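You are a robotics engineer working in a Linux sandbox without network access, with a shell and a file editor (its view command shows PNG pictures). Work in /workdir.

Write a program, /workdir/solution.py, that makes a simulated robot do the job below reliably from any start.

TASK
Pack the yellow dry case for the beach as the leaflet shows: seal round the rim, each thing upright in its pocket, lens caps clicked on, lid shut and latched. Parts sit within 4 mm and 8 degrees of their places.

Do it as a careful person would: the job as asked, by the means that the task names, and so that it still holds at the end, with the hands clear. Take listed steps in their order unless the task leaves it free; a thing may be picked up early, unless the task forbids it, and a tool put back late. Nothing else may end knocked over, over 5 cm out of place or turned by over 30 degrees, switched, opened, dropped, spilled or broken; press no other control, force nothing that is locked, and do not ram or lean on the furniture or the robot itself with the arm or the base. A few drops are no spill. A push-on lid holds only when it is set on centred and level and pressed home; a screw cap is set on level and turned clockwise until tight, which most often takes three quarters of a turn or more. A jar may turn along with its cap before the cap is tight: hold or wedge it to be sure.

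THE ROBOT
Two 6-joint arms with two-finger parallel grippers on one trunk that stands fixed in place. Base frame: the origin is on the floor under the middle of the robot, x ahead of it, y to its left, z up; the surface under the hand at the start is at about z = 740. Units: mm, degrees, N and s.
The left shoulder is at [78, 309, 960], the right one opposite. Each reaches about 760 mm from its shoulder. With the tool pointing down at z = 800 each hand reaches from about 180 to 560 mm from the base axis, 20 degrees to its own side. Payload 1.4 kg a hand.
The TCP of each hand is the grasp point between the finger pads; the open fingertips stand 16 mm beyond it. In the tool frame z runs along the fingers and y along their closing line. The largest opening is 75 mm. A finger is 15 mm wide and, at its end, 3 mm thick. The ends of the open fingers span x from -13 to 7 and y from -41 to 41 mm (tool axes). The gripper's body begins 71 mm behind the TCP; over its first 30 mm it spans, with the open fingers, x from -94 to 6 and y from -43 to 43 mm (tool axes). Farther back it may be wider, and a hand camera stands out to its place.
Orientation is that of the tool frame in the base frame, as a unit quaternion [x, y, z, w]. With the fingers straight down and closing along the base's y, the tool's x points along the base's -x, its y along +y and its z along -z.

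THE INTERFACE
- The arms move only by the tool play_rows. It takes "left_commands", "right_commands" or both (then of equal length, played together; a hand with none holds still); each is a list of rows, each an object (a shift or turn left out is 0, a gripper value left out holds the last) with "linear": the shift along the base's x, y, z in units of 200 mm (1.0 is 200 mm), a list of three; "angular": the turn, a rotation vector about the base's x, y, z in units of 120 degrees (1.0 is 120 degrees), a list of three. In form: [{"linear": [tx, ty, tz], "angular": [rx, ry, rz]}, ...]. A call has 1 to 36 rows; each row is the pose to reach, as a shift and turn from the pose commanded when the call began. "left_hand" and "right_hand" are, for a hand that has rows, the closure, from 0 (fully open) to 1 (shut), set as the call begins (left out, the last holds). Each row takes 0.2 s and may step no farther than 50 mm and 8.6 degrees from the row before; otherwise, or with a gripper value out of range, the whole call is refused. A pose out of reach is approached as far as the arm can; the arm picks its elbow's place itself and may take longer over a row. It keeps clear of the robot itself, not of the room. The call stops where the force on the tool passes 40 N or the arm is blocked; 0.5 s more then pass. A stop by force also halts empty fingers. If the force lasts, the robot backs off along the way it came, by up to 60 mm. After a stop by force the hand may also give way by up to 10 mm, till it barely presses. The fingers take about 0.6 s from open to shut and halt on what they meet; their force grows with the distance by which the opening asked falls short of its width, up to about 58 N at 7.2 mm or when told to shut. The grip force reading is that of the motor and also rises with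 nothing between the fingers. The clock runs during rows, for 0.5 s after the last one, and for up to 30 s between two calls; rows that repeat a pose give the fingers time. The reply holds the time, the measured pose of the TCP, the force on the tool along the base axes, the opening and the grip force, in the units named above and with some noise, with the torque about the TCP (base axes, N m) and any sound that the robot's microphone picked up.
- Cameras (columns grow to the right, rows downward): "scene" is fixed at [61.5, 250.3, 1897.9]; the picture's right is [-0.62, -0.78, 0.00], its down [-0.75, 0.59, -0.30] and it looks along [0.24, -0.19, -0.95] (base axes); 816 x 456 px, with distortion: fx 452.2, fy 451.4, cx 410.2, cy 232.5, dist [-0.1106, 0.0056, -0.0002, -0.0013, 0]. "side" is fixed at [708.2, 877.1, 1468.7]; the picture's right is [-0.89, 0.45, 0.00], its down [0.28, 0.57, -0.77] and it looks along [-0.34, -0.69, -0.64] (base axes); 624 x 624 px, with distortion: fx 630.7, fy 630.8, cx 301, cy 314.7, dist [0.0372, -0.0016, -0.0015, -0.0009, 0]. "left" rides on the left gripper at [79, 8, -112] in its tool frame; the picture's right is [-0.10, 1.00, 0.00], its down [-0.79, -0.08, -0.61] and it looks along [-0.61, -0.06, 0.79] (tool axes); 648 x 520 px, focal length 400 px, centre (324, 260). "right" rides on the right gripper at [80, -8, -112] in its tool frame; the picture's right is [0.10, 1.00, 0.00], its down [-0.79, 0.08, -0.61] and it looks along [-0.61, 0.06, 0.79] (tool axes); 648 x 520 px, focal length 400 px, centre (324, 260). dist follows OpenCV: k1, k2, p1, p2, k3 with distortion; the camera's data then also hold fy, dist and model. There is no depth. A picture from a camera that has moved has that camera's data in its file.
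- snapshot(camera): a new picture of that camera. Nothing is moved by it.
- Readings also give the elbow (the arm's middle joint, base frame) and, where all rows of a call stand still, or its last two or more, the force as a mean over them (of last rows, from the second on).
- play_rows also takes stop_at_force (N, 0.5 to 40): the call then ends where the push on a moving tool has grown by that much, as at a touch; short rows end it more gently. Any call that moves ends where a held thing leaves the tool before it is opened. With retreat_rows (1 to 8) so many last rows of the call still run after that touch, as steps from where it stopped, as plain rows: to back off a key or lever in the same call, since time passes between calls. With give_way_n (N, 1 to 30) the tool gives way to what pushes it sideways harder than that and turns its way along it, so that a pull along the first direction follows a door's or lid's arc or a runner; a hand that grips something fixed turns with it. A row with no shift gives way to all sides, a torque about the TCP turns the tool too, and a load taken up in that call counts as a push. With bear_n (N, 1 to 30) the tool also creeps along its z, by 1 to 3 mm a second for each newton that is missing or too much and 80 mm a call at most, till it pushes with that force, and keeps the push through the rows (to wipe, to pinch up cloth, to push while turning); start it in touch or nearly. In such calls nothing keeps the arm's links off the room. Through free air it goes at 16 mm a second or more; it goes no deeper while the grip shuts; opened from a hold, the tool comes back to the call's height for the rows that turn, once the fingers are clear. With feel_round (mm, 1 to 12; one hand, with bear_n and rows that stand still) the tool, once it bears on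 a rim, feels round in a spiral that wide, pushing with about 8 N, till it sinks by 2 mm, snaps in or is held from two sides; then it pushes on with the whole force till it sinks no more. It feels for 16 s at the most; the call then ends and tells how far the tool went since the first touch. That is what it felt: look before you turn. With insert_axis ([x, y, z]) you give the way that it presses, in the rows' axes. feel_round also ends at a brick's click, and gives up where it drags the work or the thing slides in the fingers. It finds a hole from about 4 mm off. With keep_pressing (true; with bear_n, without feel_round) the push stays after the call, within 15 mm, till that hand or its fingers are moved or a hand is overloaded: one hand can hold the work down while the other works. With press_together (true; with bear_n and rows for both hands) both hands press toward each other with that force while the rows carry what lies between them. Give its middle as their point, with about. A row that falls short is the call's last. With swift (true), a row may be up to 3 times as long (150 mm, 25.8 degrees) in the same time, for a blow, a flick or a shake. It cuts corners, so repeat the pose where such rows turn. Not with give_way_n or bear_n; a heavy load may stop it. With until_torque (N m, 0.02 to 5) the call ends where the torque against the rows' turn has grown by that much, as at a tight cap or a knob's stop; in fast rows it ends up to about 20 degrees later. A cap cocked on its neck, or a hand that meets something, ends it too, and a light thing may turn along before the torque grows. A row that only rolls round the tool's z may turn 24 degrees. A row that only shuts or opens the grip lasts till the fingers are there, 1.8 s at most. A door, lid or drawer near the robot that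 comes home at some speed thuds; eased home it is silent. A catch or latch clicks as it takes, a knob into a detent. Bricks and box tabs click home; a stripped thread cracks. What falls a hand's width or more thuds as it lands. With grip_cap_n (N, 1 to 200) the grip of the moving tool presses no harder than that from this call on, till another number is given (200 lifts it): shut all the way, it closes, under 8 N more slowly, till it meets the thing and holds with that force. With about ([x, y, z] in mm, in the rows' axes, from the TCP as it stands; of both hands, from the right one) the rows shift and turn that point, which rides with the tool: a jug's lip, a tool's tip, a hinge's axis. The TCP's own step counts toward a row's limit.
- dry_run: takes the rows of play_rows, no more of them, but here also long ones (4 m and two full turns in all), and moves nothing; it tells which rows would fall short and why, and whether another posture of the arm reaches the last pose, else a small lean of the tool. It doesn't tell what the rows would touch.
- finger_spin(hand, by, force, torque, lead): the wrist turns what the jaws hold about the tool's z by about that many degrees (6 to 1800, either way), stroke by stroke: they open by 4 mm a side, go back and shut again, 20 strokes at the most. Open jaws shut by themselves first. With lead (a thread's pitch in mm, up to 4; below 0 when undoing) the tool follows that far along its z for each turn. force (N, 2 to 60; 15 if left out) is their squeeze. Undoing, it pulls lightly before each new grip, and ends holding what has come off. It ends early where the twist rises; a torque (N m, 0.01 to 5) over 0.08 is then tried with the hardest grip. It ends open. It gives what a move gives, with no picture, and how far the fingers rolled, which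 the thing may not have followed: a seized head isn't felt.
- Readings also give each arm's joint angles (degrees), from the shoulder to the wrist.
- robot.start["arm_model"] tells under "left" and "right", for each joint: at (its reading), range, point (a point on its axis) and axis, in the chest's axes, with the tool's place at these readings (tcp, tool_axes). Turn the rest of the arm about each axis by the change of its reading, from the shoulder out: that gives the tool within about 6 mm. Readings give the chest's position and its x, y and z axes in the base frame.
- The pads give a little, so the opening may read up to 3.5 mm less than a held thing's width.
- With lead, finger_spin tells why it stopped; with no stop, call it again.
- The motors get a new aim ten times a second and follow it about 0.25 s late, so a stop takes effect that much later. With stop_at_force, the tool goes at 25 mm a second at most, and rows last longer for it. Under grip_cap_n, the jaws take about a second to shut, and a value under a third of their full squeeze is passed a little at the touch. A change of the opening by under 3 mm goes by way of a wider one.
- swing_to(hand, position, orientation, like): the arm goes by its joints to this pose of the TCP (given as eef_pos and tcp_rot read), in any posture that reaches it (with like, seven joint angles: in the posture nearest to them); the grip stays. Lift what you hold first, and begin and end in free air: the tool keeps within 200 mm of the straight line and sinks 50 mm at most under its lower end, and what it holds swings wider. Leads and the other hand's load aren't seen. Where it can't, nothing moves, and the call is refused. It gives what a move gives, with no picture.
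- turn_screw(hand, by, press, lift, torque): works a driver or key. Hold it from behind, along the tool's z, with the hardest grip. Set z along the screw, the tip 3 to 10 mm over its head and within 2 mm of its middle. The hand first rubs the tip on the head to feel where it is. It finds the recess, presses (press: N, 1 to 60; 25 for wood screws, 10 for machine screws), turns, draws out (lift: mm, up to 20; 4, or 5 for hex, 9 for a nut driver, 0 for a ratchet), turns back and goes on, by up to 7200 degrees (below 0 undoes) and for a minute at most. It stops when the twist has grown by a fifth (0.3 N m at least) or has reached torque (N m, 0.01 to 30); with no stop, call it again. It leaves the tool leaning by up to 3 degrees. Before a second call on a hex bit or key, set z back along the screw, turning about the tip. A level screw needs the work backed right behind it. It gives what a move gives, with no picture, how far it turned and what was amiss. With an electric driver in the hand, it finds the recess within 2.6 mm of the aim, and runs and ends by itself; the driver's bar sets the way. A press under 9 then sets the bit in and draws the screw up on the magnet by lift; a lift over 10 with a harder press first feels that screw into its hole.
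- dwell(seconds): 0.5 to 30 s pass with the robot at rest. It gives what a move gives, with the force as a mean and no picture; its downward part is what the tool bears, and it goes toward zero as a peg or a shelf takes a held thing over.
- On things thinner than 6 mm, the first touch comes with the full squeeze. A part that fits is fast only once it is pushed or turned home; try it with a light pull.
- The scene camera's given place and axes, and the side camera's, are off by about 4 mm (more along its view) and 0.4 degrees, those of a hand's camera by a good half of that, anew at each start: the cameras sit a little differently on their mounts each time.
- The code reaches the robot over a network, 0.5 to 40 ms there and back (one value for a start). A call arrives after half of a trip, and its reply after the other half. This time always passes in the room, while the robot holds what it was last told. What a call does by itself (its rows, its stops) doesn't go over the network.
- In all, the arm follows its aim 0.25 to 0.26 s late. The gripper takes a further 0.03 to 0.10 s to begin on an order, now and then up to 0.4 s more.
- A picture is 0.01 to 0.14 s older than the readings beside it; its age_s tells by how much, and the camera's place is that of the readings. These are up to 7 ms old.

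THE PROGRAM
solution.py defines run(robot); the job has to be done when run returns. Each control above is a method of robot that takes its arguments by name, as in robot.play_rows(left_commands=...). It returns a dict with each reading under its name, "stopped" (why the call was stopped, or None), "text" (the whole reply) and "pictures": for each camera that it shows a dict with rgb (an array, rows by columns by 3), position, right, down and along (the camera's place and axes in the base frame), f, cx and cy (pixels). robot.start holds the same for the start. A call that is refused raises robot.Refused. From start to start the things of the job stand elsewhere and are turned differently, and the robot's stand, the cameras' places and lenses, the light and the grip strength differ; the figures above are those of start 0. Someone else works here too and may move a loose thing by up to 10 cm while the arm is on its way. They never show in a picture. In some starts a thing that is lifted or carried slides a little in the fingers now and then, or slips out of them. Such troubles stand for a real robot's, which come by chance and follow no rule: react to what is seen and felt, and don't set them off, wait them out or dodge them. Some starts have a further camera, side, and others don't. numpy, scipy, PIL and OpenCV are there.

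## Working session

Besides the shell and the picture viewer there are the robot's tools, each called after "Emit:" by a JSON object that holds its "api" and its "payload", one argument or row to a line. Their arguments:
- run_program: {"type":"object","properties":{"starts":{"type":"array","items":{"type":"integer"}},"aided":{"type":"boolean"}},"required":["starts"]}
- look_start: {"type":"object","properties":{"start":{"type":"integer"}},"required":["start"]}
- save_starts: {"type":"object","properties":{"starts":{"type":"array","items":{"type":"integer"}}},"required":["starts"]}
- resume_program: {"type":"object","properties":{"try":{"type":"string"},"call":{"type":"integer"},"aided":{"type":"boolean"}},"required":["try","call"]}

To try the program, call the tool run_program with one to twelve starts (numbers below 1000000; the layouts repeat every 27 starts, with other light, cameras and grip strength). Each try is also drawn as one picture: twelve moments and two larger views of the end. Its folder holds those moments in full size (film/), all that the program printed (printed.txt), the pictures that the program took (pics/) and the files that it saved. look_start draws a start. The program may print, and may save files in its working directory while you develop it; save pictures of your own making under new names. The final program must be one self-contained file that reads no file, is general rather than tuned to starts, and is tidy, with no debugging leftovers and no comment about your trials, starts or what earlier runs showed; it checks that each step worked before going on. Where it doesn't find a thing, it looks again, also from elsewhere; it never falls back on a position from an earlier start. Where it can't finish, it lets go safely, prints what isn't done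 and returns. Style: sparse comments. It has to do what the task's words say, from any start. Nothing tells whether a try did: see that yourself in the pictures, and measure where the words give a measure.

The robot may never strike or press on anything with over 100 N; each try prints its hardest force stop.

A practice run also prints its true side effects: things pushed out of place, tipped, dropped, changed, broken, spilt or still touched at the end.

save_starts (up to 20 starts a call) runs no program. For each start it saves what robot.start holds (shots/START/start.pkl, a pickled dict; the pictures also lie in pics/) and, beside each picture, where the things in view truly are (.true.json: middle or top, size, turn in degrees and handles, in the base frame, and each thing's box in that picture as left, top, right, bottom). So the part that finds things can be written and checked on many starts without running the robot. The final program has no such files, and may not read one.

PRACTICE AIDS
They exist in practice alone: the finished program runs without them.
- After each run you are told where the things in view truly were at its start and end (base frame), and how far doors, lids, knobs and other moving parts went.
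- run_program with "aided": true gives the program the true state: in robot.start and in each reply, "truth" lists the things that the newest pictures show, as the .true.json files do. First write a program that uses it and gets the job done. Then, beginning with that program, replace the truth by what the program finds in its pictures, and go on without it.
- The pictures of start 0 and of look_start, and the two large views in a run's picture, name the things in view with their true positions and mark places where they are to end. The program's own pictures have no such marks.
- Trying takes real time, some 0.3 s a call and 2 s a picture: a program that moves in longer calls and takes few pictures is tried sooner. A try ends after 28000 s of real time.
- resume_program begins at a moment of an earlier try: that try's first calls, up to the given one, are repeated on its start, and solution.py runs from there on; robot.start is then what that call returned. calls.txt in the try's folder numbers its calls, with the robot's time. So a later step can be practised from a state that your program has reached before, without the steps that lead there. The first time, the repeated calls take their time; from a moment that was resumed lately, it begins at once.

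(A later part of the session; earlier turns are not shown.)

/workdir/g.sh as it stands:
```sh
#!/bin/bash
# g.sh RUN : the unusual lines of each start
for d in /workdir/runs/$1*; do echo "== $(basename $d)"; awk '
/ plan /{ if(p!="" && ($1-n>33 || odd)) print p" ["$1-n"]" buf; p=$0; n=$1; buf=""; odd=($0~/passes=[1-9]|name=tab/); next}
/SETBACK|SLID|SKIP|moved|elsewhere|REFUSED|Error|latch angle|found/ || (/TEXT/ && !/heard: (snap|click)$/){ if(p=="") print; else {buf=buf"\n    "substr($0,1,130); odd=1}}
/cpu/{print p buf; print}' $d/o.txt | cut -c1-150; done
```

Emit:
{"api": "run_program", "payload": {
  "starts": [1,3,9,10,20,22,23,24,25,26,41,5],
  "aided": true
}}

```text
start 1: the program ran to its end; ended at 1084 s after 527 calls; force stops 0; side effects: none; picture: runs/027_start1/film.png
truly, at the start (base frame, mm): dry case middle [517.0, 50.0, 766.0], turned -90.0 degrees; wide lens middle [369.0, 388.0, 767.0], turned -86.0 degrees; macro lens middle [386.0, 308.0, 771.0], turned -125.0 degrees; spare phone middle [604.0, -253.0, 779.0], turned -87.0 degrees; camera card middle [552.0, -215.0, 762.0], turned -87.0 degrees; camera card middle [556.0, -295.0, 762.0], turned -87.0 degrees; orange power bank middle [533.0, -126.0, 769.0], turned -180.0 degrees; spare battery middle [395.0, -397.0, 766.0], turned 116.0 degrees; spare battery middle [341.0, -105.0, 766.0], turned 61.0 degrees; spare battery middle [736.0, -115.0, 766.0], turned -14.0 degrees; pocket card reader middle [342.0, -255.0, 763.0], turned -151.0 degrees; silica gel canister middle [479.0, -221.0, 763.0], turned 0.0 degrees; case seal middle [657.0, 388.0, 746.0], turned -159.0 degrees; large lens cap middle [422.0, 619.0, 746.0], turned -66.0 degrees; small lens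 cap middle [369.0, 222.0, 746.0], turned 103.0 degrees; left dry case latch middle [392.0, 118.0, 769.0], turned to 65.0 degrees (shut 0.0, open 65.0)
truly, at the end (base frame, mm): dry case middle [517.0, 51.0, 766.0], turned -90.0 degrees; wide lens middle [557.0, 135.0, 779.0], turned 138.0 degrees; macro lens middle [476.0, 135.0, 783.0], turned 147.0 degrees; spare phone middle [572.0, 12.0, 785.0], turned -90.0 degrees; camera card middle [493.0, -48.0, 779.0], turned -91.0 degrees; camera card middle [460.0, -48.0, 779.0], turned -91.0 degrees; orange power bank middle [529.0, 35.0, 781.0], turned -90.0 degrees; spare battery middle [473.0, 49.0, 778.0], turned 90.0 degrees; spare battery middle [473.0, 77.0, 778.0], turned 90.0 degrees; spare battery middle [473.0, 20.0, 778.0], turned -91.0 degrees; pocket card reader middle [473.0, -12.0, 775.0], turned -90.0 degrees; silica gel canister middle [529.0, -48.0, 775.0], turned 29.0 degrees; case seal middle [517.0, 51.0, 782.0], turned 90.0 degrees; large lens cap middle [557.0, 135.0, 806.0], turned -127.0 degrees; small lens cap middle [476.0, 135.0, 814.0], turned 147.0 degrees; left dry case latch middle [413.0, 120.0, 787.0], turned to 0.0 degrees (shut 0.0, open 65.0)
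truly, parts that move: left dry case latch turns from 0 (shut) to 65 (open) degrees: 65 at the start, 0 to 65 on the way, 0 at the end; right dry case latch turns from 0 (shut) to 65 (open) degrees: 65 at the start, 0 to 65 on the way, 0 at the end; dry case lid turns from 0 (shut) to 122 (open) degrees: 122 at the start, -0 to 122 on the way, -0 at the end
done

start 3: the program ran to its end; ended at 1043 s after 503 calls; force stops 0; side effects: none; picture: runs/027_start3/film.png
truly, at the start (base frame, mm): dry case middle [557.0, 212.0, 766.0], turned -44.0 degrees; wide lens middle [330.0, 779.0, 767.0], turned -23.0 degrees; macro lens middle [348.0, 440.0, 771.0], turned -178.0 degrees; spare phone middle [553.0, -142.0, 779.0], turned -109.0 degrees; camera card middle [519.0, -88.0, 762.0], turned -109.0 degrees; camera card middle [493.0, -163.0, 762.0], turned -109.0 degrees; orange power bank middle [395.0, -224.0, 769.0], turned 3.0 degrees; spare battery middle [407.0, -47.0, 766.0], turned 21.0 degrees; spare battery middle [342.0, -284.0, 766.0], turned -133.0 degrees; spare battery middle [547.0, -13.0, 766.0], turned 110.0 degrees; pocket card reader middle [283.0, 270.0, 763.0], turned -45.0 degrees; silica gel canister middle [404.0, -133.0, 763.0], turned -100.0 degrees; case seal middle [588.0, 638.0, 746.0], turned -52.0 degrees; large lens cap middle [342.0, 540.0, 746.0], turned -13.0 degrees; small lens cap middle [328.0, 357.0, 746.0], turned -47.0 degrees; left dry case latch middle [421.0, 169.0, 769.0], turned to 65.0 degrees (shut 0.0, open 65.0)
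truly, at the end (base frame, mm): dry case middle [558.0, 212.0, 766.0], turned -44.0 degrees; wide lens middle [524.0, 300.0, 779.0], turned -126.0 degrees; macro lens middle [469.0, 242.0, 783.0], turned 139.0 degrees; spare phone middle [624.0, 226.0, 785.0], turned -44.0 degrees; camera card middle [613.0, 128.0, 779.0], turned -44.0 degrees; camera card middle [590.0, 104.0, 779.0], turned -44.0 degrees; orange power bank middle [577.0, 209.0, 781.0], turned -44.0 degrees; spare battery middle [508.0, 199.0, 778.0], turned 136.0 degrees; spare battery middle [549.0, 159.0, 778.0], turned -45.0 degrees; spare battery middle [529.0, 179.0, 778.0], turned 135.0 degrees; pocket card reader middle [572.0, 139.0, 775.0], turned 136.0 degrees; silica gel canister middle [636.0, 153.0, 775.0], turned -128.0 degrees; case seal middle [558.0, 212.0, 782.0], turned -44.0 degrees; large lens cap middle [524.0, 300.0, 806.0], turned -176.0 degrees; small lens cap middle [469.0, 242.0, 814.0], turned -74.0 degrees; left dry case latch middle [436.0, 184.0, 787.0], turned to 0.0 degrees (shut 0.0, open 65.0)
truly, parts that move: left dry case latch turns from 0 (shut) to 65 (open) degrees: 65 at the start, -0 to 65 on the way, 0 at the end; dry case lid turns from 0 (shut) to 122 (open) degrees: 122 at the start, -0 to 122 on the way, -0 at the end; right dry case latch turns from 0 (shut) to 65 (open) degrees: 65 at the start, 0 to 65 on the way, 0 at the end
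done

start 9: the program ran to its end; ended at 1313 s after 611 calls; force stops 0; side effects: none; picture: runs/027_start9/film.png
truly, at the start (base frame, mm): dry case middle [542.0, 171.0, 766.0], turned -82.0 degrees; wide lens middle [403.0, 689.0, 767.0], turned -151.0 degrees; macro lens middle [436.0, 391.0, 771.0], turned 102.0 degrees; spare phone middle [627.0, -77.0, 779.0], turned -63.0 degrees; camera card middle [564.0, -64.0, 762.0], turned -63.0 degrees; camera card middle [600.0, -135.0, 762.0], turned -63.0 degrees; orange power bank middle [438.0, -319.0, 769.0], turned 124.0 degrees; spare battery middle [375.0, 24.0, 766.0], turned 110.0 degrees; spare battery middle [383.0, -210.0, 766.0], turned 22.0 degrees; spare battery middle [516.0, -227.0, 766.0], turned 168.0 degrees; pocket card reader middle [375.0, -145.0, 763.0], turned 124.0 degrees; silica gel canister middle [424.0, -35.0, 763.0], turned -55.0 degrees; case seal middle [694.0, 556.0, 746.0], turned -73.0 degrees; large lens cap middle [478.0, 489.0, 746.0], turned -127.0 degrees; small lens cap middle [391.0, 529.0, 746.0], turned 160.0 degrees; left dry case latch middle [409.0, 220.0, 769.0], turned to 65.0 degrees (shut 0.0, open 65.0)
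truly, at the end (base frame, mm): dry case middle [543.0, 171.0, 766.0], turned -81.0 degrees; wide lens middle [570.0, 260.0, 779.0], turned 158.0 degrees; macro lens middle [489.0, 248.0, 783.0], turned 22.0 degrees; spare phone middle [603.0, 141.0, 785.0], turned -82.0 degrees; camera card middle [535.0, 70.0, 779.0], turned -81.0 degrees; camera card middle [502.0, 66.0, 779.0], turned -80.0 degrees; orange power bank middle [557.0, 158.0, 781.0], turned -81.0 degrees; spare battery middle [496.0, 192.0, 778.0], turned 99.0 degrees; spare battery middle [501.0, 163.0, 778.0], turned 99.0 degrees; spare battery middle [505.0, 134.0, 778.0], turned 98.0 degrees; pocket card reader middle [509.0, 104.0, 775.0], turned 99.0 degrees; silica gel canister middle [570.0, 76.0, 775.0], turned -77.0 degrees; case seal middle [544.0, 171.0, 782.0], turned -81.0 degrees; large lens cap middle [570.0, 260.0, 806.0], turned -135.0 degrees; small lens cap middle [489.0, 248.0, 814.0], turned -116.0 degrees; left dry case latch middle [429.0, 223.0, 787.0], turned to 0.0 degrees (shut 0.0, open 65.0)
truly, parts that move: left dry case latch turns from 0 (shut) to 65 (open) degrees: 65 at the start, -0 to 65 on the way, 0 at the end; right dry case latch turns from 0 (shut) to 65 (open) degrees: 65 at the start, -0 to 65 on the way, 0 at the end; dry case lid turns from 0 (shut) to 122 (open) degrees: 122 at the start, -0 to 122 on the way, -0 at the end
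done

start 10: the program ran to its end; ended at 1090 s after 533 calls; force stops 0; side effects: none; picture: runs/027_start10/film.png
truly, at the start (base frame, mm): dry case middle [517.0, 3.0, 766.0], turned -85.0 degrees; wide lens middle [443.0, 529.0, 767.0], turned 8.0 degrees; macro lens middle [306.0, 365.0, 771.0], turned 155.0 degrees; spare phone middle [580.0, -344.0, 779.0], turned -82.0 degrees; camera card middle [525.0, -311.0, 762.0], turned -82.0 degrees; camera card middle [536.0, -390.0, 762.0], turned -82.0 degrees; orange power bank middle [336.0, -378.0, 769.0], turned -161.0 degrees; spare battery middle [355.0, -173.0, 766.0], turned 169.0 degrees; spare battery middle [404.0, -278.0, 766.0], turned 63.0 degrees; spare battery middle [408.0, -216.0, 766.0], turned -51.0 degrees; pocket card reader middle [458.0, -230.0, 763.0], turned -127.0 degrees; silica gel canister middle [352.0, -236.0, 763.0], turned -105.0 degrees; case seal middle [693.0, 285.0, 746.0], turned -176.0 degrees; large lens cap middle [341.0, 13.0, 746.0], turned -95.0 degrees; small lens cap middle [412.0, 243.0, 746.0], turned 2.0 degrees; left dry case latch middle [386.0, 60.0, 769.0], turned to 65.0 degrees (shut 0.0, open 65.0)
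truly, at the end (base frame, mm): dry case middle [516.0, 4.0, 766.0], turned -85.0 degrees; wide lens middle [550.0, 90.0, 779.0], turned -16.0 degrees; macro lens middle [469.0, 85.0, 783.0], turned -153.0 degrees; spare phone middle [575.0, -29.0, 785.0], turned -85.0 degrees; camera card middle [501.0, -97.0, 779.0], turned -85.0 degrees; camera card middle [468.0, -99.0, 779.0], turned -86.0 degrees; orange power bank middle [530.0, -11.0, 781.0], turned 95.0 degrees; spare battery middle [471.0, 27.0, 778.0], turned 95.0 degrees; spare battery middle [473.0, -2.0, 778.0], turned 95.0 degrees; spare battery middle [476.0, -31.0, 778.0], turned -85.0 degrees; pocket card reader middle [478.0, -61.0, 775.0], turned -85.0 degrees; silica gel canister middle [536.0, -93.0, 775.0], turned -83.0 degrees; case seal middle [517.0, 4.0, 782.0], turned 95.0 degrees; large lens cap middle [550.0, 90.0, 806.0], turned 16.0 degrees; small lens cap middle [469.0, 85.0, 814.0], turned -43.0 degrees; left dry case latch middle [407.0, 63.0, 787.0], turned to 0.0 degrees (shut 0.0, open 65.0)
truly, parts that move: left dry case latch turns from 0 (shut) to 65 (open) degrees: 65 at the start, -0 to 65 on the way, 0 at the end; right dry case latch turns from 0 (shut) to 65 (open) degrees: 65 at the start, 0 to 65 on the way, 0 at the end; dry case lid turns from 0 (shut) to 122 (open) degrees: 122 at the start, -0 to 122 on the way, -0 at the end
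done

start 20: the program ran to its end; ended at 1313 s after 619 calls; force stops 0; side effects: none; picture: runs/027_start20/film.png
truly, at the start (base frame, mm): dry case middle [359.0, 47.0, 766.0], turned -86.0 degrees; wide lens middle [234.0, 509.0, 767.0], turned -60.0 degrees; macro lens middle [243.0, 311.0, 771.0], turned -80.0 degrees; spare phone middle [436.0, -248.0, 779.0], turned -81.0 degrees; camera card middle [381.0, -216.0, 762.0], turned -81.0 degrees; camera card middle [393.0, -295.0, 762.0], turned -81.0 degrees; orange power bank middle [279.0, -246.0, 769.0], turned 8.0 degrees; spare battery middle [323.0, -481.0, 766.0], turned -21.0 degrees; spare battery middle [558.0, -64.0, 766.0], turned 63.0 degrees; spare battery middle [198.0, 40.0, 766.0], turned 64.0 degrees; pocket card reader middle [204.0, -92.0, 763.0], turned -139.0 degrees; silica gel canister middle [256.0, -340.0, 763.0], turned 13.0 degrees; case seal middle [552.0, 433.0, 746.0], turned 75.0 degrees; large lens cap middle [198.0, 384.0, 746.0], turned -89.0 degrees; small lens cap middle [325.0, 284.0, 746.0], turned 91.0 degrees; left dry case latch middle [229.0, 107.0, 769.0], turned to 65.0 degrees (shut 0.0, open 65.0)
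truly, at the end (base frame, mm): dry case middle [368.0, 48.0, 766.0], turned -86.0 degrees; wide lens middle [401.0, 136.0, 779.0], turned -145.0 degrees; macro lens middle [322.0, 130.0, 783.0], turned -165.0 degrees; spare phone middle [425.0, 14.0, 785.0], turned -86.0 degrees; camera card middle [351.0, -52.0, 779.0], turned -85.0 degrees; camera card middle [319.0, -54.0, 779.0], turned -86.0 degrees; orange power bank middle [380.0, 33.0, 781.0], turned 94.0 degrees; spare battery middle [323.0, 71.0, 778.0], turned 94.0 degrees; spare battery middle [558.0, -64.0, 766.0], turned 63.0 degrees; spare battery middle [324.0, 44.0, 778.0], turned 94.0 degrees; pocket card reader middle [329.0, -16.0, 775.0], turned -86.0 degrees; silica gel canister middle [387.0, -49.0, 775.0], turned 108.0 degrees; case seal middle [368.0, 48.0, 782.0], turned 94.0 degrees; large lens cap middle [401.0, 136.0, 806.0], turned 95.0 degrees; small lens cap middle [322.0, 130.0, 814.0], turned -55.0 degrees; left dry case latch middle [259.0, 109.0, 787.0], turned to 0.0 degrees (shut 0.0, open 65.0)
truly, parts that move: left dry case latch turns from 0 (shut) to 65 (open) degrees: 65 at the start, 0 to 65 on the way, 0 at the end; right dry case latch turns from 0 (shut) to 65 (open) degrees: 65 at the start, 0 to 65 on the way, 0 at the end; dry case lid turns from 0 (shut) to 122 (open) degrees: 122 at the start, -0 to 122 on the way, -0 at the end
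SKIP no hand can bring the battery to its place
done

start 22: the program ran to its end; ended at 1086 s after 540 calls; force stops 0; side effects: none; picture: runs/027_start22/film.png
truly, at the start (base frame, mm): dry case middle [433.0, 168.0, 766.0], turned -96.0 degrees; wide lens middle [340.0, 443.0, 767.0], turned 91.0 degrees; macro lens middle [236.0, 440.0, 771.0], turned -153.0 degrees; spare phone middle [498.0, -173.0, 779.0], turned -120.0 degrees; camera card middle [475.0, -113.0, 762.0], turned -120.0 degrees; camera card middle [434.0, -182.0, 762.0], turned -120.0 degrees; orange power bank middle [281.0, -240.0, 769.0], turned 154.0 degrees; spare battery middle [283.0, -83.0, 766.0], turned -167.0 degrees; spare battery middle [259.0, -152.0, 766.0], turned -81.0 degrees; spare battery middle [599.0, -191.0, 766.0], turned -11.0 degrees; pocket card reader middle [264.0, -26.0, 763.0], turned -160.0 degrees; silica gel canister middle [367.0, -19.0, 763.0], turned -79.0 degrees; case seal middle [536.0, 557.0, 746.0], turned 91.0 degrees; large lens cap middle [313.0, 576.0, 746.0], turned -112.0 degrees; small lens cap middle [246.0, 96.0, 746.0], turned 55.0 degrees; left dry case latch middle [315.0, 248.0, 769.0], turned to 65.0 degrees (shut 0.0, open 65.0)
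truly, at the end (base frame, mm): dry case middle [433.0, 168.0, 766.0], turned -96.0 degrees; wide lens middle [481.0, 247.0, 779.0], turned -5.0 degrees; macro lens middle [401.0, 256.0, 783.0], turned 120.0 degrees; spare phone middle [485.0, 124.0, 785.0], turned -96.0 degrees; camera card middle [401.0, 73.0, 779.0], turned -95.0 degrees; camera card middle [369.0, 75.0, 779.0], turned -96.0 degrees; orange power bank middle [443.0, 150.0, 781.0], turned -96.0 degrees; spare battery middle [392.0, 200.0, 778.0], turned -96.0 degrees; spare battery middle [390.0, 170.0, 778.0], turned -96.0 degrees; spare battery middle [387.0, 140.0, 778.0], turned 84.0 degrees; pocket card reader middle [385.0, 110.0, 775.0], turned -96.0 degrees; silica gel canister middle [436.0, 70.0, 775.0], turned -175.0 degrees; case seal middle [434.0, 167.0, 782.0], turned 84.0 degrees; large lens cap middle [481.0, 247.0, 806.0], turned -13.0 degrees; small lens cap middle [401.0, 256.0, 814.0], turned -26.0 degrees; left dry case latch middle [336.0, 246.0, 787.0], turned to 0.0 degrees (shut 0.0, open 65.0)
truly, parts that move: left dry case latch turns from 0 (shut) to 65 (open) degrees: 65 at the start, 0 to 65 on the way, 0 at the end; dry case lid turns from 0 (shut) to 122 (open) degrees: 122 at the start, -0 to 122 on the way, -0 at the end; right dry case latch turns from 0 (shut) to 65 (open) degrees: 65 at the start, 0.1 to 65 on the way, 0.1 at the end
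done

start 23: the program ran to its end; ended at 1180 s after 549 calls; force stops 0; side effects: none; picture: runs/027_start23/film.png
truly, at the start (base frame, mm): dry case middle [523.0, 171.0, 766.0], turned -88.0 degrees; wide lens middle [376.0, 642.0, 767.0], turned -85.0 degrees; macro lens middle [342.0, 245.0, 771.0], turned -167.0 degrees; spare phone middle [603.0, -184.0, 779.0], turned -88.0 degrees; camera card middle [551.0, -146.0, 762.0], turned -88.0 degrees; camera card middle [555.0, -226.0, 762.0], turned -88.0 degrees; orange power bank middle [367.0, 13.0, 769.0], turned 71.0 degrees; spare battery middle [406.0, -159.0, 766.0], turned 165.0 degrees; spare battery middle [348.0, -175.0, 766.0], turned -23.0 degrees; spare battery middle [559.0, -58.0, 766.0], turned -96.0 degrees; pocket card reader middle [479.0, -248.0, 763.0], turned 37.0 degrees; silica gel canister middle [435.0, -111.0, 763.0], turned 90.0 degrees; case seal middle [607.0, 540.0, 746.0], turned 37.0 degrees; large lens cap middle [358.0, 435.0, 746.0], turned 16.0 degrees; small lens cap middle [354.0, 340.0, 746.0], turned -125.0 degrees; left dry case latch middle [395.0, 235.0, 769.0], turned to 65.0 degrees (shut 0.0, open 65.0)
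truly, at the end (base frame, mm): dry case middle [522.0, 172.0, 766.0], turned -89.0 degrees; wide lens middle [559.0, 256.0, 779.0], turned -113.0 degrees; macro lens middle [480.0, 255.0, 783.0], turned 105.0 degrees; spare phone middle [603.0, -184.0, 779.0], turned -88.0 degrees; camera card middle [500.0, 73.0, 779.0], turned -89.0 degrees; camera card middle [469.0, 72.0, 779.0], turned -89.0 degrees; orange power bank middle [402.0, 18.0, 750.0], turned 100.0 degrees; spare battery middle [479.0, 197.0, 778.0], turned 91.0 degrees; spare battery middle [479.0, 139.0, 778.0], turned 91.0 degrees; spare battery middle [479.0, 168.0, 778.0], turned -89.0 degrees; pocket card reader middle [480.0, 108.0, 775.0], turned 90.0 degrees; silica gel canister middle [536.0, 75.0, 775.0], turned 37.0 degrees; case seal middle [523.0, 172.0, 782.0], turned -89.0 degrees; large lens cap middle [559.0, 256.0, 806.0], turned 63.0 degrees; small lens cap middle [480.0, 255.0, 814.0], turned -109.0 degrees; left dry case latch middle [416.0, 237.0, 787.0], turned to 0.0 degrees (shut 0.0, open 65.0)
truly, parts that move: left dry case latch turns from 0 (shut) to 65 (open) degrees: 65 at the start, 0 to 65 on the way, 0 at the end; right dry case latch turns from 0 (shut) to 65 (open) degrees: 65 at the start, 0 to 65 on the way, 0 at the end; dry case lid turns from 0 (shut) to 122 (open) degrees: 122 at the start, -0 to 122 on the way, -0 at the end
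SKIP no hand can bring the power bank to its place
SKIP no hand can bring the phone to its place
done

start 24: the program ran to its end; ended at 1451 s after 686 calls; force stops 1, the hardest at 40 N; side effects: none; picture: runs/027_start24/film.png
truly, at the start (base frame, mm): dry case middle [506.0, 125.0, 766.0], turned -85.0 degrees; wide lens middle [420.0, 452.0, 767.0], turned 116.0 degrees; macro lens middle [444.0, 549.0, 771.0], turned 115.0 degrees; spare phone middle [564.0, -220.0, 779.0], turned -90.0 degrees; camera card middle [514.0, -180.0, 762.0], turned -90.0 degrees; camera card middle [514.0, -260.0, 762.0], turned -90.0 degrees; orange power bank middle [342.0, -204.0, 769.0], turned -139.0 degrees; spare battery middle [294.0, -367.0, 766.0], turned 4.0 degrees; spare battery middle [453.0, -66.0, 766.0], turned 119.0 degrees; spare battery middle [457.0, -263.0, 766.0], turned 4.0 degrees; pocket card reader middle [359.0, -294.0, 763.0], turned 179.0 degrees; silica gel canister middle [550.0, -89.0, 763.0], turned 112.0 degrees; case seal middle [619.0, 469.0, 746.0], turned -102.0 degrees; large lens cap middle [398.0, 355.0, 746.0], turned -179.0 degrees; small lens cap middle [327.0, 223.0, 746.0], turned -108.0 degrees; left dry case latch middle [376.0, 182.0, 769.0], turned to 65.0 degrees (shut 0.0, open 65.0)
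truly, at the end (base frame, mm): dry case middle [513.0, 83.0, 766.0], turned -84.0 degrees; wide lens middle [543.0, 171.0, 779.0], turned -146.0 degrees; macro lens middle [464.0, 163.0, 783.0], turned -73.0 degrees; spare phone middle [572.0, 51.0, 785.0], turned -84.0 degrees; camera card middle [513.0, -21.0, 777.0], turned -174.0 degrees; camera card middle [499.0, -18.0, 776.0], turned -84.0 degrees; orange power bank middle [526.0, 69.0, 781.0], turned -83.0 degrees; spare battery middle [474.0, 48.0, 778.0], turned 96.0 degrees; spare battery middle [468.0, 105.0, 778.0], turned 96.0 degrees; spare battery middle [471.0, 76.0, 778.0], turned 96.0 degrees; pocket card reader middle [477.0, 17.0, 775.0], turned -84.0 degrees; silica gel canister middle [536.0, -13.0, 775.0], turned 153.0 degrees; case seal middle [513.0, 82.0, 782.0], turned -84.0 degrees; large lens cap middle [543.0, 171.0, 806.0], turned -52.0 degrees; small lens cap middle [464.0, 163.0, 814.0], turned 110.0 degrees; left dry case latch middle [402.0, 139.0, 787.0], turned to 0.0 degrees (shut 0.0, open 65.0)
truly, parts that move: left dry case latch turns from 0 (shut) to 65 (open) degrees: 65 at the start, 0 to 65 on the way, 0 at the end; dry case lid turns from 0 (shut) to 122 (open) degrees: 122 at the start, -0 to 122 on the way, -0 at the end; right dry case latch turns from 0 (shut) to 65 (open) degrees: 65 at the start, -0 to 65 on the way, 0 at the end
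SKIP no hand can bring the card to its place
done

start 25: the program ran to its end; ended at 973 s after 500 calls; force stops 0; side effects: none; picture: runs/027_start25/film.png
truly, at the start (base frame, mm): dry case middle [511.0, 111.0, 766.0], turned -86.0 degrees; wide lens middle [318.0, 604.0, 767.0], turned -165.0 degrees; macro lens middle [368.0, 407.0, 771.0], turned 40.0 degrees; spare phone middle [532.0, -184.0, 779.0], turned -89.0 degrees; camera card middle [482.0, -145.0, 762.0], turned -89.0 degrees; camera card middle [483.0, -225.0, 762.0], turned -89.0 degrees; orange power bank middle [381.0, -265.0, 769.0], turned -6.0 degrees; spare battery middle [374.0, -109.0, 766.0], turned 22.0 degrees; spare battery middle [274.0, -34.0, 766.0], turned 90.0 degrees; spare battery middle [618.0, -70.0, 766.0], turned 175.0 degrees; pocket card reader middle [617.0, -385.0, 763.0], turned 17.0 degrees; silica gel canister middle [333.0, 70.0, 763.0], turned 16.0 degrees; case seal middle [564.0, 504.0, 746.0], turned -78.0 degrees; large lens cap middle [382.0, 502.0, 746.0], turned 135.0 degrees; small lens cap middle [322.0, 304.0, 746.0], turned -33.0 degrees; left dry case latch middle [381.0, 169.0, 769.0], turned to 65.0 degrees (shut 0.0, open 65.0)
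truly, at the end (base frame, mm): dry case middle [511.0, 111.0, 766.0], turned -86.0 degrees; wide lens middle [544.0, 199.0, 779.0], turned -71.0 degrees; macro lens middle [465.0, 191.0, 783.0], turned -43.0 degrees; spare phone middle [570.0, 77.0, 785.0], turned -85.0 degrees; camera card middle [464.0, 9.0, 779.0], turned -86.0 degrees; camera card middle [495.0, 12.0, 779.0], turned -86.0 degrees; orange power bank middle [524.0, 96.0, 781.0], turned 94.0 degrees; spare battery middle [468.0, 105.0, 778.0], turned 94.0 degrees; spare battery middle [467.0, 134.0, 778.0], turned 94.0 degrees; spare battery middle [469.0, 77.0, 778.0], turned -87.0 degrees; pocket card reader middle [472.0, 46.0, 775.0], turned 93.0 degrees; silica gel canister middle [531.0, 14.0, 775.0], turned -10.0 degrees; case seal middle [511.0, 111.0, 782.0], turned -86.0 degrees; large lens cap middle [544.0, 199.0, 806.0], turned -176.0 degrees; small lens cap middle [465.0, 191.0, 814.0], turned 31.0 degrees; left dry case latch middle [402.0, 171.0, 787.0], turned to 0.0 degrees (shut 0.0, open 65.0)
truly, parts that move: left dry case latch turns from 0 (shut) to 65 (open) degrees: 65 at the start, 0 to 65 on the way, 0 at the end; right dry case latch turns from 0 (shut) to 65 (open) degrees: 65 at the start, -0 to 65 on the way, 0 at the end; dry case lid turns from 0 (shut) to 122 (open) degrees: 122 at the start, -0 to 122 on the way, -0 at the end
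done

start 26: the program ran to its end; ended at 1324 s after 607 calls; force stops 0; side effects: none; picture: runs/027_start26/film.png
truly, at the start (base frame, mm): dry case middle [488.0, 43.0, 766.0], turned -89.0 degrees; wide lens middle [392.0, 480.0, 767.0], turned -178.0 degrees; macro lens middle [678.0, 194.0, 771.0], turned -24.0 degrees; spare phone middle [657.0, -236.0, 779.0], turned -93.0 degrees; camera card middle [609.0, -193.0, 762.0], turned -93.0 degrees; camera card middle [605.0, -273.0, 762.0], turned -93.0 degrees; orange power bank middle [529.0, -241.0, 769.0], turned -100.0 degrees; spare battery middle [471.0, -366.0, 766.0], turned 108.0 degrees; spare battery middle [453.0, -293.0, 766.0], turned -171.0 degrees; spare battery middle [343.0, 146.0, 766.0], turned -26.0 degrees; pocket card reader middle [321.0, -244.0, 763.0], turned -16.0 degrees; silica gel canister middle [352.0, -402.0, 763.0], turned -56.0 degrees; case seal middle [678.0, 404.0, 746.0], turned 153.0 degrees; large lens cap middle [438.0, 384.0, 746.0], turned 88.0 degrees; small lens cap middle [428.0, 256.0, 746.0], turned 59.0 degrees; left dry case latch middle [362.0, 108.0, 769.0], turned to 65.0 degrees (shut 0.0, open 65.0)
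truly, at the end (base frame, mm): dry case middle [489.0, 43.0, 766.0], turned -89.0 degrees; wide lens middle [527.0, 129.0, 779.0], turned 48.0 degrees; macro lens middle [447.0, 126.0, 783.0], turned 108.0 degrees; spare phone middle [545.0, 7.0, 785.0], turned -89.0 degrees; camera card middle [467.0, -54.0, 779.0], turned -89.0 degrees; camera card middle [435.0, -57.0, 779.0], turned 91.0 degrees; orange power bank middle [501.0, 27.0, 781.0], turned -89.0 degrees; spare battery middle [445.0, 41.0, 778.0], turned -89.0 degrees; spare battery middle [446.0, 12.0, 778.0], turned -89.0 degrees; spare battery middle [444.0, 69.0, 778.0], turned -89.0 degrees; pocket card reader middle [446.0, -20.0, 775.0], turned -89.0 degrees; silica gel canister middle [502.0, -54.0, 775.0], turned -131.0 degrees; case seal middle [489.0, 44.0, 782.0], turned 91.0 degrees; large lens cap middle [527.0, 129.0, 806.0], turned -62.0 degrees; small lens cap middle [447.0, 126.0, 814.0], turned 116.0 degrees; left dry case latch middle [383.0, 109.0, 787.0], turned to 0.0 degrees (shut 0.0, open 65.0)
truly, parts that move: left dry case latch turns from 0 (shut) to 65 (open) degrees: 65 at the start, -0 to 65 on the way, 0 at the end; right dry case latch turns from 0 (shut) to 65 (open) degrees: 65 at the start, -0 to 65 on the way, 0 at the end; dry case lid turns from 0 (shut) to 122 (open) degrees: 122 at the start, -0 to 122 on the way, -0 at the end
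done

start 41: the program ran to its end; ended at 992 s after 517 calls; force stops 0; side effects: none; picture: runs/027_start41/film.png
truly, at the start (base frame, mm): dry case middle [390.0, 49.0, 766.0], turned -91.0 degrees; wide lens middle [363.0, 601.0, 767.0], turned 63.0 degrees; macro lens middle [197.0, 82.0, 771.0], turned 81.0 degrees; spare phone middle [434.0, -258.0, 779.0], turned -85.0 degrees; camera card middle [381.0, -223.0, 762.0], turned -85.0 degrees; camera card middle [388.0, -303.0, 762.0], turned -85.0 degrees; orange power bank middle [278.0, -167.0, 769.0], turned -11.0 degrees; spare battery middle [273.0, -358.0, 766.0], turned 20.0 degrees; spare battery middle [214.0, -94.0, 766.0], turned 39.0 degrees; spare battery middle [389.0, -410.0, 766.0], turned -138.0 degrees; pocket card reader middle [209.0, -429.0, 763.0], turned 12.0 degrees; silica gel canister middle [507.0, -307.0, 763.0], turned -92.0 degrees; case seal middle [543.0, 430.0, 746.0], turned 174.0 degrees; large lens cap middle [385.0, 267.0, 746.0], turned 119.0 degrees; small lens cap middle [242.0, 352.0, 746.0], turned -35.0 degrees; left dry case latch middle [265.0, 118.0, 769.0], turned to 65.0 degrees (shut 0.0, open 65.0)
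truly, at the end (base frame, mm): dry case middle [395.0, 49.0, 766.0], turned -90.0 degrees; wide lens middle [434.0, 133.0, 779.0], turned -26.0 degrees; macro lens middle [355.0, 134.0, 783.0], turned -9.0 degrees; spare phone middle [451.0, 10.0, 785.0], turned -90.0 degrees; camera card middle [372.0, -50.0, 779.0], turned -90.0 degrees; camera card middle [340.0, -50.0, 779.0], turned -90.0 degrees; orange power bank middle [407.0, 32.0, 781.0], turned 90.0 degrees; spare battery middle [352.0, 17.0, 778.0], turned 90.0 degrees; spare battery middle [351.0, 76.0, 778.0], turned 90.0 degrees; spare battery middle [352.0, 47.0, 778.0], turned -90.0 degrees; pocket card reader middle [351.0, -14.0, 775.0], turned 90.0 degrees; silica gel canister middle [407.0, -48.0, 775.0], turned -77.0 degrees; case seal middle [395.0, 48.0, 782.0], turned 90.0 degrees; large lens cap middle [434.0, 133.0, 806.0], turned -1.0 degrees; small lens cap middle [355.0, 134.0, 814.0], turned -139.0 degrees; left dry case latch middle [291.0, 117.0, 787.0], turned to 0.0 degrees (shut 0.0, open 65.0)
truly, parts that move: left dry case latch turns from 0 (shut) to 65 (open) degrees: 65 at the start, 0 to 65 on the way, 0 at the end; right dry case latch turns from 0 (shut) to 65 (open) degrees: 65 at the start, 0.1 to 65 on the way, 0.1 at the end; dry case lid turns from 0 (shut) to 122 (open) degrees: 122 at the start, -0 to 122 on the way, -0 at the end
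done

start 5: the program ran to its end; ended at 3176 s after 1093 calls; force stops 0; side effects: none; picture: runs/027_start5/film.png
truly, at the start (base frame, mm): dry case middle [468.0, 100.0, 766.0], turned -90.0 degrees; wide lens middle [309.0, 238.0, 767.0], turned 27.0 degrees; macro lens middle [340.0, 532.0, 771.0], turned 90.0 degrees; spare phone middle [601.0, -167.0, 779.0], turned -111.0 degrees; camera card middle [568.0, -112.0, 762.0], turned -111.0 degrees; camera card middle [540.0, -187.0, 762.0], turned -111.0 degrees; orange power bank middle [475.0, -132.0, 769.0], turned -83.0 degrees; spare battery middle [336.0, -274.0, 766.0], turned -139.0 degrees; spare battery middle [285.0, 158.0, 766.0], turned 92.0 degrees; spare battery middle [526.0, -341.0, 766.0], turned -147.0 degrees; pocket card reader middle [298.0, -180.0, 763.0], turned 179.0 degrees; silica gel canister middle [438.0, -273.0, 763.0], turned -104.0 degrees; case seal middle [571.0, 443.0, 746.0], turned 33.0 degrees; large lens cap middle [307.0, 633.0, 746.0], turned 161.0 degrees; small lens cap middle [302.0, -2.0, 746.0], turned -17.0 degrees; left dry case latch middle [342.0, 168.0, 769.0], turned to 65.0 degrees (shut 0.0, open 65.0)
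truly, at the end (base frame, mm): dry case middle [467.0, 101.0, 766.0], turned -91.0 degrees; wide lens middle [507.0, 184.0, 779.0], turned 160.0 degrees; macro lens middle [429.0, 186.0, 783.0], turned -4.0 degrees; spare phone middle [523.0, 63.0, 785.0], turned -91.0 degrees; camera card middle [567.0, -111.0, 762.0], turned -111.0 degrees; camera card middle [442.0, 4.0, 779.0], turned -90.0 degrees; orange power bank middle [480.0, 86.0, 781.0], turned -91.0 degrees; spare battery middle [336.0, -274.0, 766.0], turned -139.0 degrees; spare battery middle [425.0, 128.0, 778.0], turned 89.0 degrees; spare battery middle [401.0, 289.0, 749.0], turned -104.0 degrees; pocket card reader middle [424.0, 40.0, 775.0], turned -91.0 degrees; silica gel canister middle [479.0, 3.0, 775.0], turned -63.0 degrees; case seal middle [468.0, 102.0, 782.0], turned 89.0 degrees; large lens cap middle [507.0, 184.0, 806.0], turned 143.0 degrees; small lens cap middle [429.0, 186.0, 814.0], turned -20.0 degrees; left dry case latch middle [364.0, 170.0, 787.0], turned to 0.0 degrees (shut 0.0, open 65.0)
truly, parts that move: left dry case latch turns from 0 (shut) to 65 (open) degrees: 65 at the start, -0 to 65 on the way, 0 at the end; dry case lid turns from 0 (shut) to 122 (open) degrees: 122 at the start, -0 to 122 on the way, -0 at the end; right dry case latch turns from 0 (shut) to 65 (open) degrees: 65 at the start, 0 to 65 on the way, 0 at the end
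SKIP the battery does not stay in its place
SKIP the card does not stay in its place
done
```

```bash
cd /workdir; for s in 20 23 24 26; do ./g.sh 027_start$s; done | cut -c1-140
```

```text
== 027_start20
110 plan name=seal hand=left cost=0.9 passes=0 tilt=10 [35]
172 plan name=macro lens hand=left cost=0.0 passes=0 tilt=0 [30]
    195 TEXT the left tool went since the first touch: [-0.4, -0.1, -0.1]
214 plan name=large cap hand=left cost=1.3 passes=0 tilt=20 [32]
    237 TEXT the left tool went since the first touch: [0.7, 1.5, -5.1] | stopped in row 3 (left hand): it sank and bears again, or is
364 plan name=battery hand=left cost=0.7 passes=0 tilt=0 [7]
    365 TEXT left hand out of reach, approached as far as the arm can: row 16 (row 16: the arm would meet the robot's body; short by 8
    366 SETBACK why=the left arm was stopped on its way: out of reach
371 plan name=battery hand=left cost=1.8 passes=0 tilt=30 [4]
    373 elsewhere d=[11. 9.3 -4.8 13.4 -12.3 -0.5] room=-6.6 slack=38.1
375 plan name=battery hand=left cost=3.4 passes=0 tilt=15 [7]
    376 TEXT left hand out of reach, approached as far as the arm can: row 16 (row 16: the arm would meet the robot's body; short by 3
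    377 SETBACK why=the left arm was stopped on its way: out of reach
404 plan name=lid hand=left end=88 yaw=90 tilts=[45. 37.5] [16]
    417 SKIP why=no hand can bring the battery to its place
556 plan name=lid hand=left end=6 yaw=90 tilts=[45. 30.] [18]
    571 TEXT heard: thud
596 plan name=latch hand=left end=0 yaw=90 tilts=[12.5 27.5]
619 cpu 121
== 027_start23
179 plan name=power bank hand=left cost=0.0 passes=0 tilt=0 [22]
    190 TEXT stopped in row 9 (left hand): the held thing left the tool; the commanded pose is now the measured one
    191 SETBACK why=the left arm was stopped on its way: stopped in row 9 (left hand): the held thing left the tool; the commanded pos
201 plan name=lid hand=left end=88 yaw=90 tilts=[65. 55.] [12]
    213 SKIP why=no hand can bring the power bank to its place
213 plan name=lid hand=left end=120 yaw=90 tilts=[55. 65.] [12]
    222 SKIP why=no hand can bring the phone to its place
324 plan name=canister hand=right cost=2.2 passes=0 tilt=35 [31]
    348 TEXT the right tool went since the first touch: [0.5, -0.2, 0.1]
381 plan name=card hand=right cost=1.9 passes=0 tilt=40 [51]
    405 TEXT the right tool went since the first touch: [-1.3, -0.8, 0.3]
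    421 TEXT the right tool went since the first touch: [-0.3, -0.8, 0.3]
493 plan name=lid hand=left end=0 yaw=90 tilts=[65. 40.] [19]
    507 TEXT heard: thud
531 plan name=latch hand=left end=0 yaw=90 tilts=[17.5 35. ]
549 cpu 93
== 027_start24
203 plan name=phone hand=right cost=12.4 passes=1 tilt=40 [39]
242 plan name=battery hand=left cost=1.0 passes=0 tilt=20 [32]
    266 TEXT the left tool went since the first touch: [-1.6, -5.8, -24.0] | stopped in row 3 (left hand): it sank and bears again, or
419 plan name=card hand=right cost=2.4 passes=0 tilt=20 [130]
    442 TEXT the right tool went since the first touch: [-1.4, -2.4, 0.7]
    458 TEXT the right tool went since the first touch: [0.0, -0.2, -0.5]
    474 TEXT the right tool went since the first touch: [0.3, -0.4, 0.2]
    489 TEXT the right tool went since the first touch: [0.2, -1.8, -0.1]
    493 case moved r=[9.2 -1. 1.2 -0. 0.1 0.4]
    503 TEXT the right tool went since the first touch: [0.0, -0.6, 0.6]
    518 TEXT the right tool went since the first touch: [-0.4, -3.3, -0.6]
    534 TEXT the right tool went since the first touch: [-1.4, 0.2, 0.5]
    535 SETBACK why=the card does not go in
549 plan name=card hand=right cost=1.9 passes=0 tilt=20 [33]
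    568 TEXT stopped in row 14 (right hand): the force on the tool passed its limit at 40 N (the readings are from after the stop); th
    574 TEXT the right tool went since the first touch: [9.9, 1.3, 1.5]
    578 TEXT stopped in row 9 (right hand): the held thing left the tool; the commanded pose is now the measured one
582 plan name=card hand=left cost=6.5 passes=1 tilt=165 [8]
    588 case moved r=[34.7 4.5 0.7 -0.1 -0. 1.2]
590 plan name=lid hand=left end=88 yaw=90 tilts=[70. 62.5] [13]
    601 SKIP why=no hand can bring the card to its place
629 plan name=lid hand=left end=0 yaw=90 tilts=[70. 40.] [19]
    643 TEXT heard: thud
666 plan name=latch hand=left end=0 yaw=90 tilts=[17.5 35. ]
686 cpu 105
== 027_start26
53 plan name=seal hand=left cost=1.1 passes=0 tilt=15 [34]
125 plan name=macro lens hand=left cost=17.5 passes=0 tilt=40 [31]
    147 TEXT the left tool went since the first touch: [-5.9, 4.3, -14.0] | stopped in row 3 (left hand): it sank and bears again, or 
312 plan name=battery hand=right cost=0.8 passes=0 tilt=15 [31]
    336 TEXT the right tool went since the first touch: [-0.1, -0.2, 0.0]
395 plan name=card hand=right cost=4.7 passes=0 tilt=20 [4]
    397 elsewhere d=[5.1 0.5 -1. 0.2 5.3 -0.6] room=5.4 slack=-0.1
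399 plan name=card hand=right cost=5.6 passes=0 tilt=15 [4]
    401 elsewhere d=[1.1 -0.8 1.7 -0.4 5.9 0. ] room=6.5 slack=-0.0
472 plan name=card hand=left cost=6.5 passes=1 tilt=150 [12]
484 plan name=card hand=right cost=8.3 passes=1 tilt=180 [20]
    491 SETBACK why=the card is not in the fingers
504 plan name=card hand=right cost=8.3 passes=1 tilt=150 [45]
    541 TEXT the left tool went since the first touch: [-1.1, -2.0, -13.0] | stopped in row 3 (left hand): it sank and bears again, or
549 plan name=lid hand=left end=0 yaw=90 tilts=[75. 40.] [19]
    563 TEXT heard: thud
587 plan name=latch hand=left end=0 yaw=90 tilts=[17.5 35. ]
607 cpu 128
```

```bash
cd /workdir; ./g.sh 027_start5 | cut -c1-120 | head -50; grep -E "guess|fallen|changes" runs/027_start5/o.txt | head -12 | cut -c1-150; cat ov.py
```

```text
== 027_start5
139 plan name=large cap hand=left cost=0.8 passes=0 tilt=5 [30]
    162 TEXT the left tool went since the first touch: [-0.3, -1.0, -0.1]
194 plan name=power bank hand=right cost=0.9 passes=0 tilt=30 [4]
    196 elsewhere d=[4.3 -12.4 -3.4 0. -0. -1.8] room=25.0 slack=43.1
198 plan name=power bank hand=left cost=1.9 passes=0 tilt=40 [4]
    200 elsewhere d=[3.1 12. 3.9 -0.3 0.1 2.3] room=25.0 slack=11.5
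202 plan name=power bank hand=right cost=4.9 passes=0 tilt=30 [4]
    204 elsewhere d=[-2.5 -12.4 -1.4 0.3 -0.2 -2.1] room=25.0 slack=42.7
206 plan name=power bank hand=left cost=5.8 passes=0 tilt=45 [4]
    208 elsewhere d=[2.4 12.2 1.5 -0.3 0.2 2.1] room=16.4 slack=16.9
316 plan name=battery hand=right cost=1.0 passes=0 tilt=20 [4]
    318 elsewhere d=[5.4 17.1 1.2 -0. 0.2 2.5] room=25.0 slack=47.2
347 plan name=battery hand=right cost=2.1 passes=0 tilt=25 [34]
    373 TEXT the right tool went since the first touch: [0.1, 0.0, 0.2]
381 plan name=battery hand=right cost=3.0 passes=0 tilt=15 [4]
    383 elsewhere d=[6.8 -17.3 4.1 -0.1 0.4 -3.5] room=25.0 slack=28.2
385 plan name=battery hand=right cost=3.7 passes=0 tilt=15 [4]
    387 elsewhere d=[-4.6 -11.5 -2.2 -0.1 -0.5 1.8] room=25.0 slack=27.1
406 plan name=battery hand=right cost=10.9 passes=1 tilt=105 [12]
418 plan name=battery hand=left cost=11.2 passes=1 tilt=60 [23]
    425 SETBACK why=the battery is not in the fingers
441 plan name=battery hand=left cost=11.8 passes=2 tilt=30 [38]
    460 SETBACK why=the battery is not in the fingers
495 plan name=battery hand=right cost=10.4 passes=1 tilt=90 [12]
507 plan name=battery hand=right cost=12.5 passes=1 tilt=90 [20]
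    514 SETBACK why=the battery is not in the fingers
568 plan name=battery hand=left cost=13.2 passes=2 tilt=60 [15]
    580 SKIP why=the battery does not stay in its place
637 plan name=canister hand=right cost=0.9 passes=0 tilt=5 [30]
    660 TEXT the right tool went since the first touch: [-0.1, 0.3, 0.2]
667 plan name=card reader hand=right cost=0.9 passes=0 tilt=10 [4]
    669 elsewhere d=[-7.3 12.1 0.2 -0. 0.2 0.9] room=25.0 slack=30.9
671 plan name=card reader hand=left cost=1.1 passes=0 tilt=20 [27]
    683 SLID name=card reader q=0.95/52
708 plan name=card hand=right cost=0.4 passes=0 tilt=15 [36]
754 plan name=card hand=right cost=4.6 passes=0 tilt=5 [4]
    756 elsewhere d=[0.1 13.8 0.1 0.4 1.8 1.7] room=5.0 slack=17.2
785 plan name=card hand=right cost=7.7 passes=1 tilt=135 [10]
795 plan name=card hand=right cost=8.8 passes=1 tilt=135 [10]
805 plan name=card hand=right cost=9.7 passes=1 tilt=135 [36]
841 plan name=card hand=right cost=16.5 passes=2 tilt=105 [4]
    843 elsewhere d=[13. -8.4 -0.4 -0.1 0.2 -2. ] room=13.7 slack=10.3
845 plan name=card hand=right cost=9.5 passes=1 tilt=150 [10]
855 plan name=card hand=right cost=18.9 passes=3 tilt=90 [10]
865 plan name=card hand=left cost=19.5 passes=2 tilt=90 [18]
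883 plan name=card hand=right cost=11.5 passes=1 tilt=150 [10]
893 plan name=card hand=right cost=13.0 passes=1 tilt=120 [10]
903 plan name=card hand=right cost=14.4 passes=1 tilt=150 [10]
913 plan name=card hand=right cost=15.9 passes=1 tilt=120 [22]
79 changes at=[[332.0, 284.0]] odds=[76.4]
82 guess name=wide lens merits=[151. 119.7 109. 85. 80.3]
84 fallen name=wide lens merits=[290. 239.1 168.5 116.9 136.1] at=[323.1 294.7 767.5] up=[-0. 0. 1.] bedded=True
295 changes at=[] odds=[]
298 guess name=battery merits=[152.7 124.3 124.3 117.8 102.1]
300 fallen name=battery merits=[118.6 92.7 129.3 122.8 75.1] at=[301.3 -353.1 773.6] up=[0. 0.5 0.8] bedded=False
303 guess name=battery merits=[143.1 137.7 131.8 128. 107.9]
305 fallen name=battery merits=[207.2 193.1 177.2 177.4 177.7] at=[411.7 105.4 785.8] up=[-0.7 -0. 0.7] bedded=False
311 guess name=battery merits=[145.5 135.6 130.6 111.4 108.1]
313 fallen name=battery merits=[286. 272.7 223.8 242.3 211.6] at=[295.8 -281. 772.2] up=[-0.1 0. 1. ] bedded=False
324 changes at=[] odds=[]
327 guess name=battery merits=[145. 128.6 120.3 115.2 112.9]
from lib import *
# true offset at the first 'over' of each insertion
def near(tr,name,p):
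    c=[t for t in tr if NM.get(t['name'])==name]
    return min(c,key=lambda t:norm(np.subtract(t['centre'],p))) if c else None
def overs(run,every=False):
    D=loadrun(run);cur=None;first=True;case=None
    for e in D['log']:
        for t in e.get('reply',{}).get('truth',[]):
            if t['name']=='dry case': case=tT(t)
        if e.get('call')=='play_rows': hand='left' if 'left_commands' in e['args'] else 'right'
        if e.get('tag')=='plan': cur=e;first=True
        if e.get('tag')=='over' and (first or every) and cur['name']!='seal':
            first=False;r=state_at(D,e['n']);T=shift(*r[hand+'_eef_pos']);T[:3,:3]=Rotation.from_quat(r[hand+'_tcp_rot']).as_matrix()
            t=near(r['truth'],cur['name'],T[:3,3])
            if t is None or norm(np.subtract(t['centre'],T[:3,3]))>90: continue
            pl=min((p for p in PLACES if p[0]==cur['name']),key=lambda p:norm(apply(case,p[1:])[:2]-t['centre'][:2]))
            d=np.subtract(t['centre'],apply(case,(pl[1],pl[2],pl[3]+DEPTHS[pl[0]]+SHAPES[pl[0]].height/2)))
            y=T[:3,1]*[1,1,0];y/=norm(y);x=np.cross(y,UP)
            nx=[f for f in D['log'] if f.get('tag')=='plan' and f['n']>e['n']];end=nx[0]['n'] if nx else 1e9
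            tries=len([f for f in D['log'] if f.get('tag')=='down' and e['n']<=f['n']<=end])
            yield dict(D=D,n=e['n'],name=cur['name'],hand=hand,tilt=np.degrees(np.arcsin(T[:3,2]@x)),along=d@x,across=d@y,dz=d[2]-e['off'][2],ttilt=t['tilt'],dyaw=wrap(t['yaw']-yaw_of(case),180)*(not SHAPES[pl[0]].is_round),tries=tries,passes=cur.get('passes',0),off=e['off'])
if __name__=='__main__':
    R=[]
    for a in sys.argv[1:]:
        for d in sorted(glob.glob(f'runs/{a}*')): R+=[dict(o,run=d[5:].replace('_start',':')) for o in overs(d[5:])]
    for nm in dict.fromkeys(p[0] for p in PLACES[1:]):
        O=[o for o in R if o['name']==nm];A=np.array([[o['along'],o['across'],o['dz'],o['ttilt'],o['dyaw']] for o in O])
        print(nm,len(O),'mean',A.mean(0).round(1),'sd',A.std(0).round(1))
        for o in O:
            if o['tries']>1 or abs(o['along'])>2.5: print(f"    {o['run']} n{o['n']} {o['hand'][0]} tilt{o['tilt']:.0f} p{o['passes']} along {o['along']:.1f} across {o['across']:.1f} dz {o['dz']:.1f} lean {o['ttilt']} yaw {o['dyaw']:.0f} tries {o['tries']}")
```

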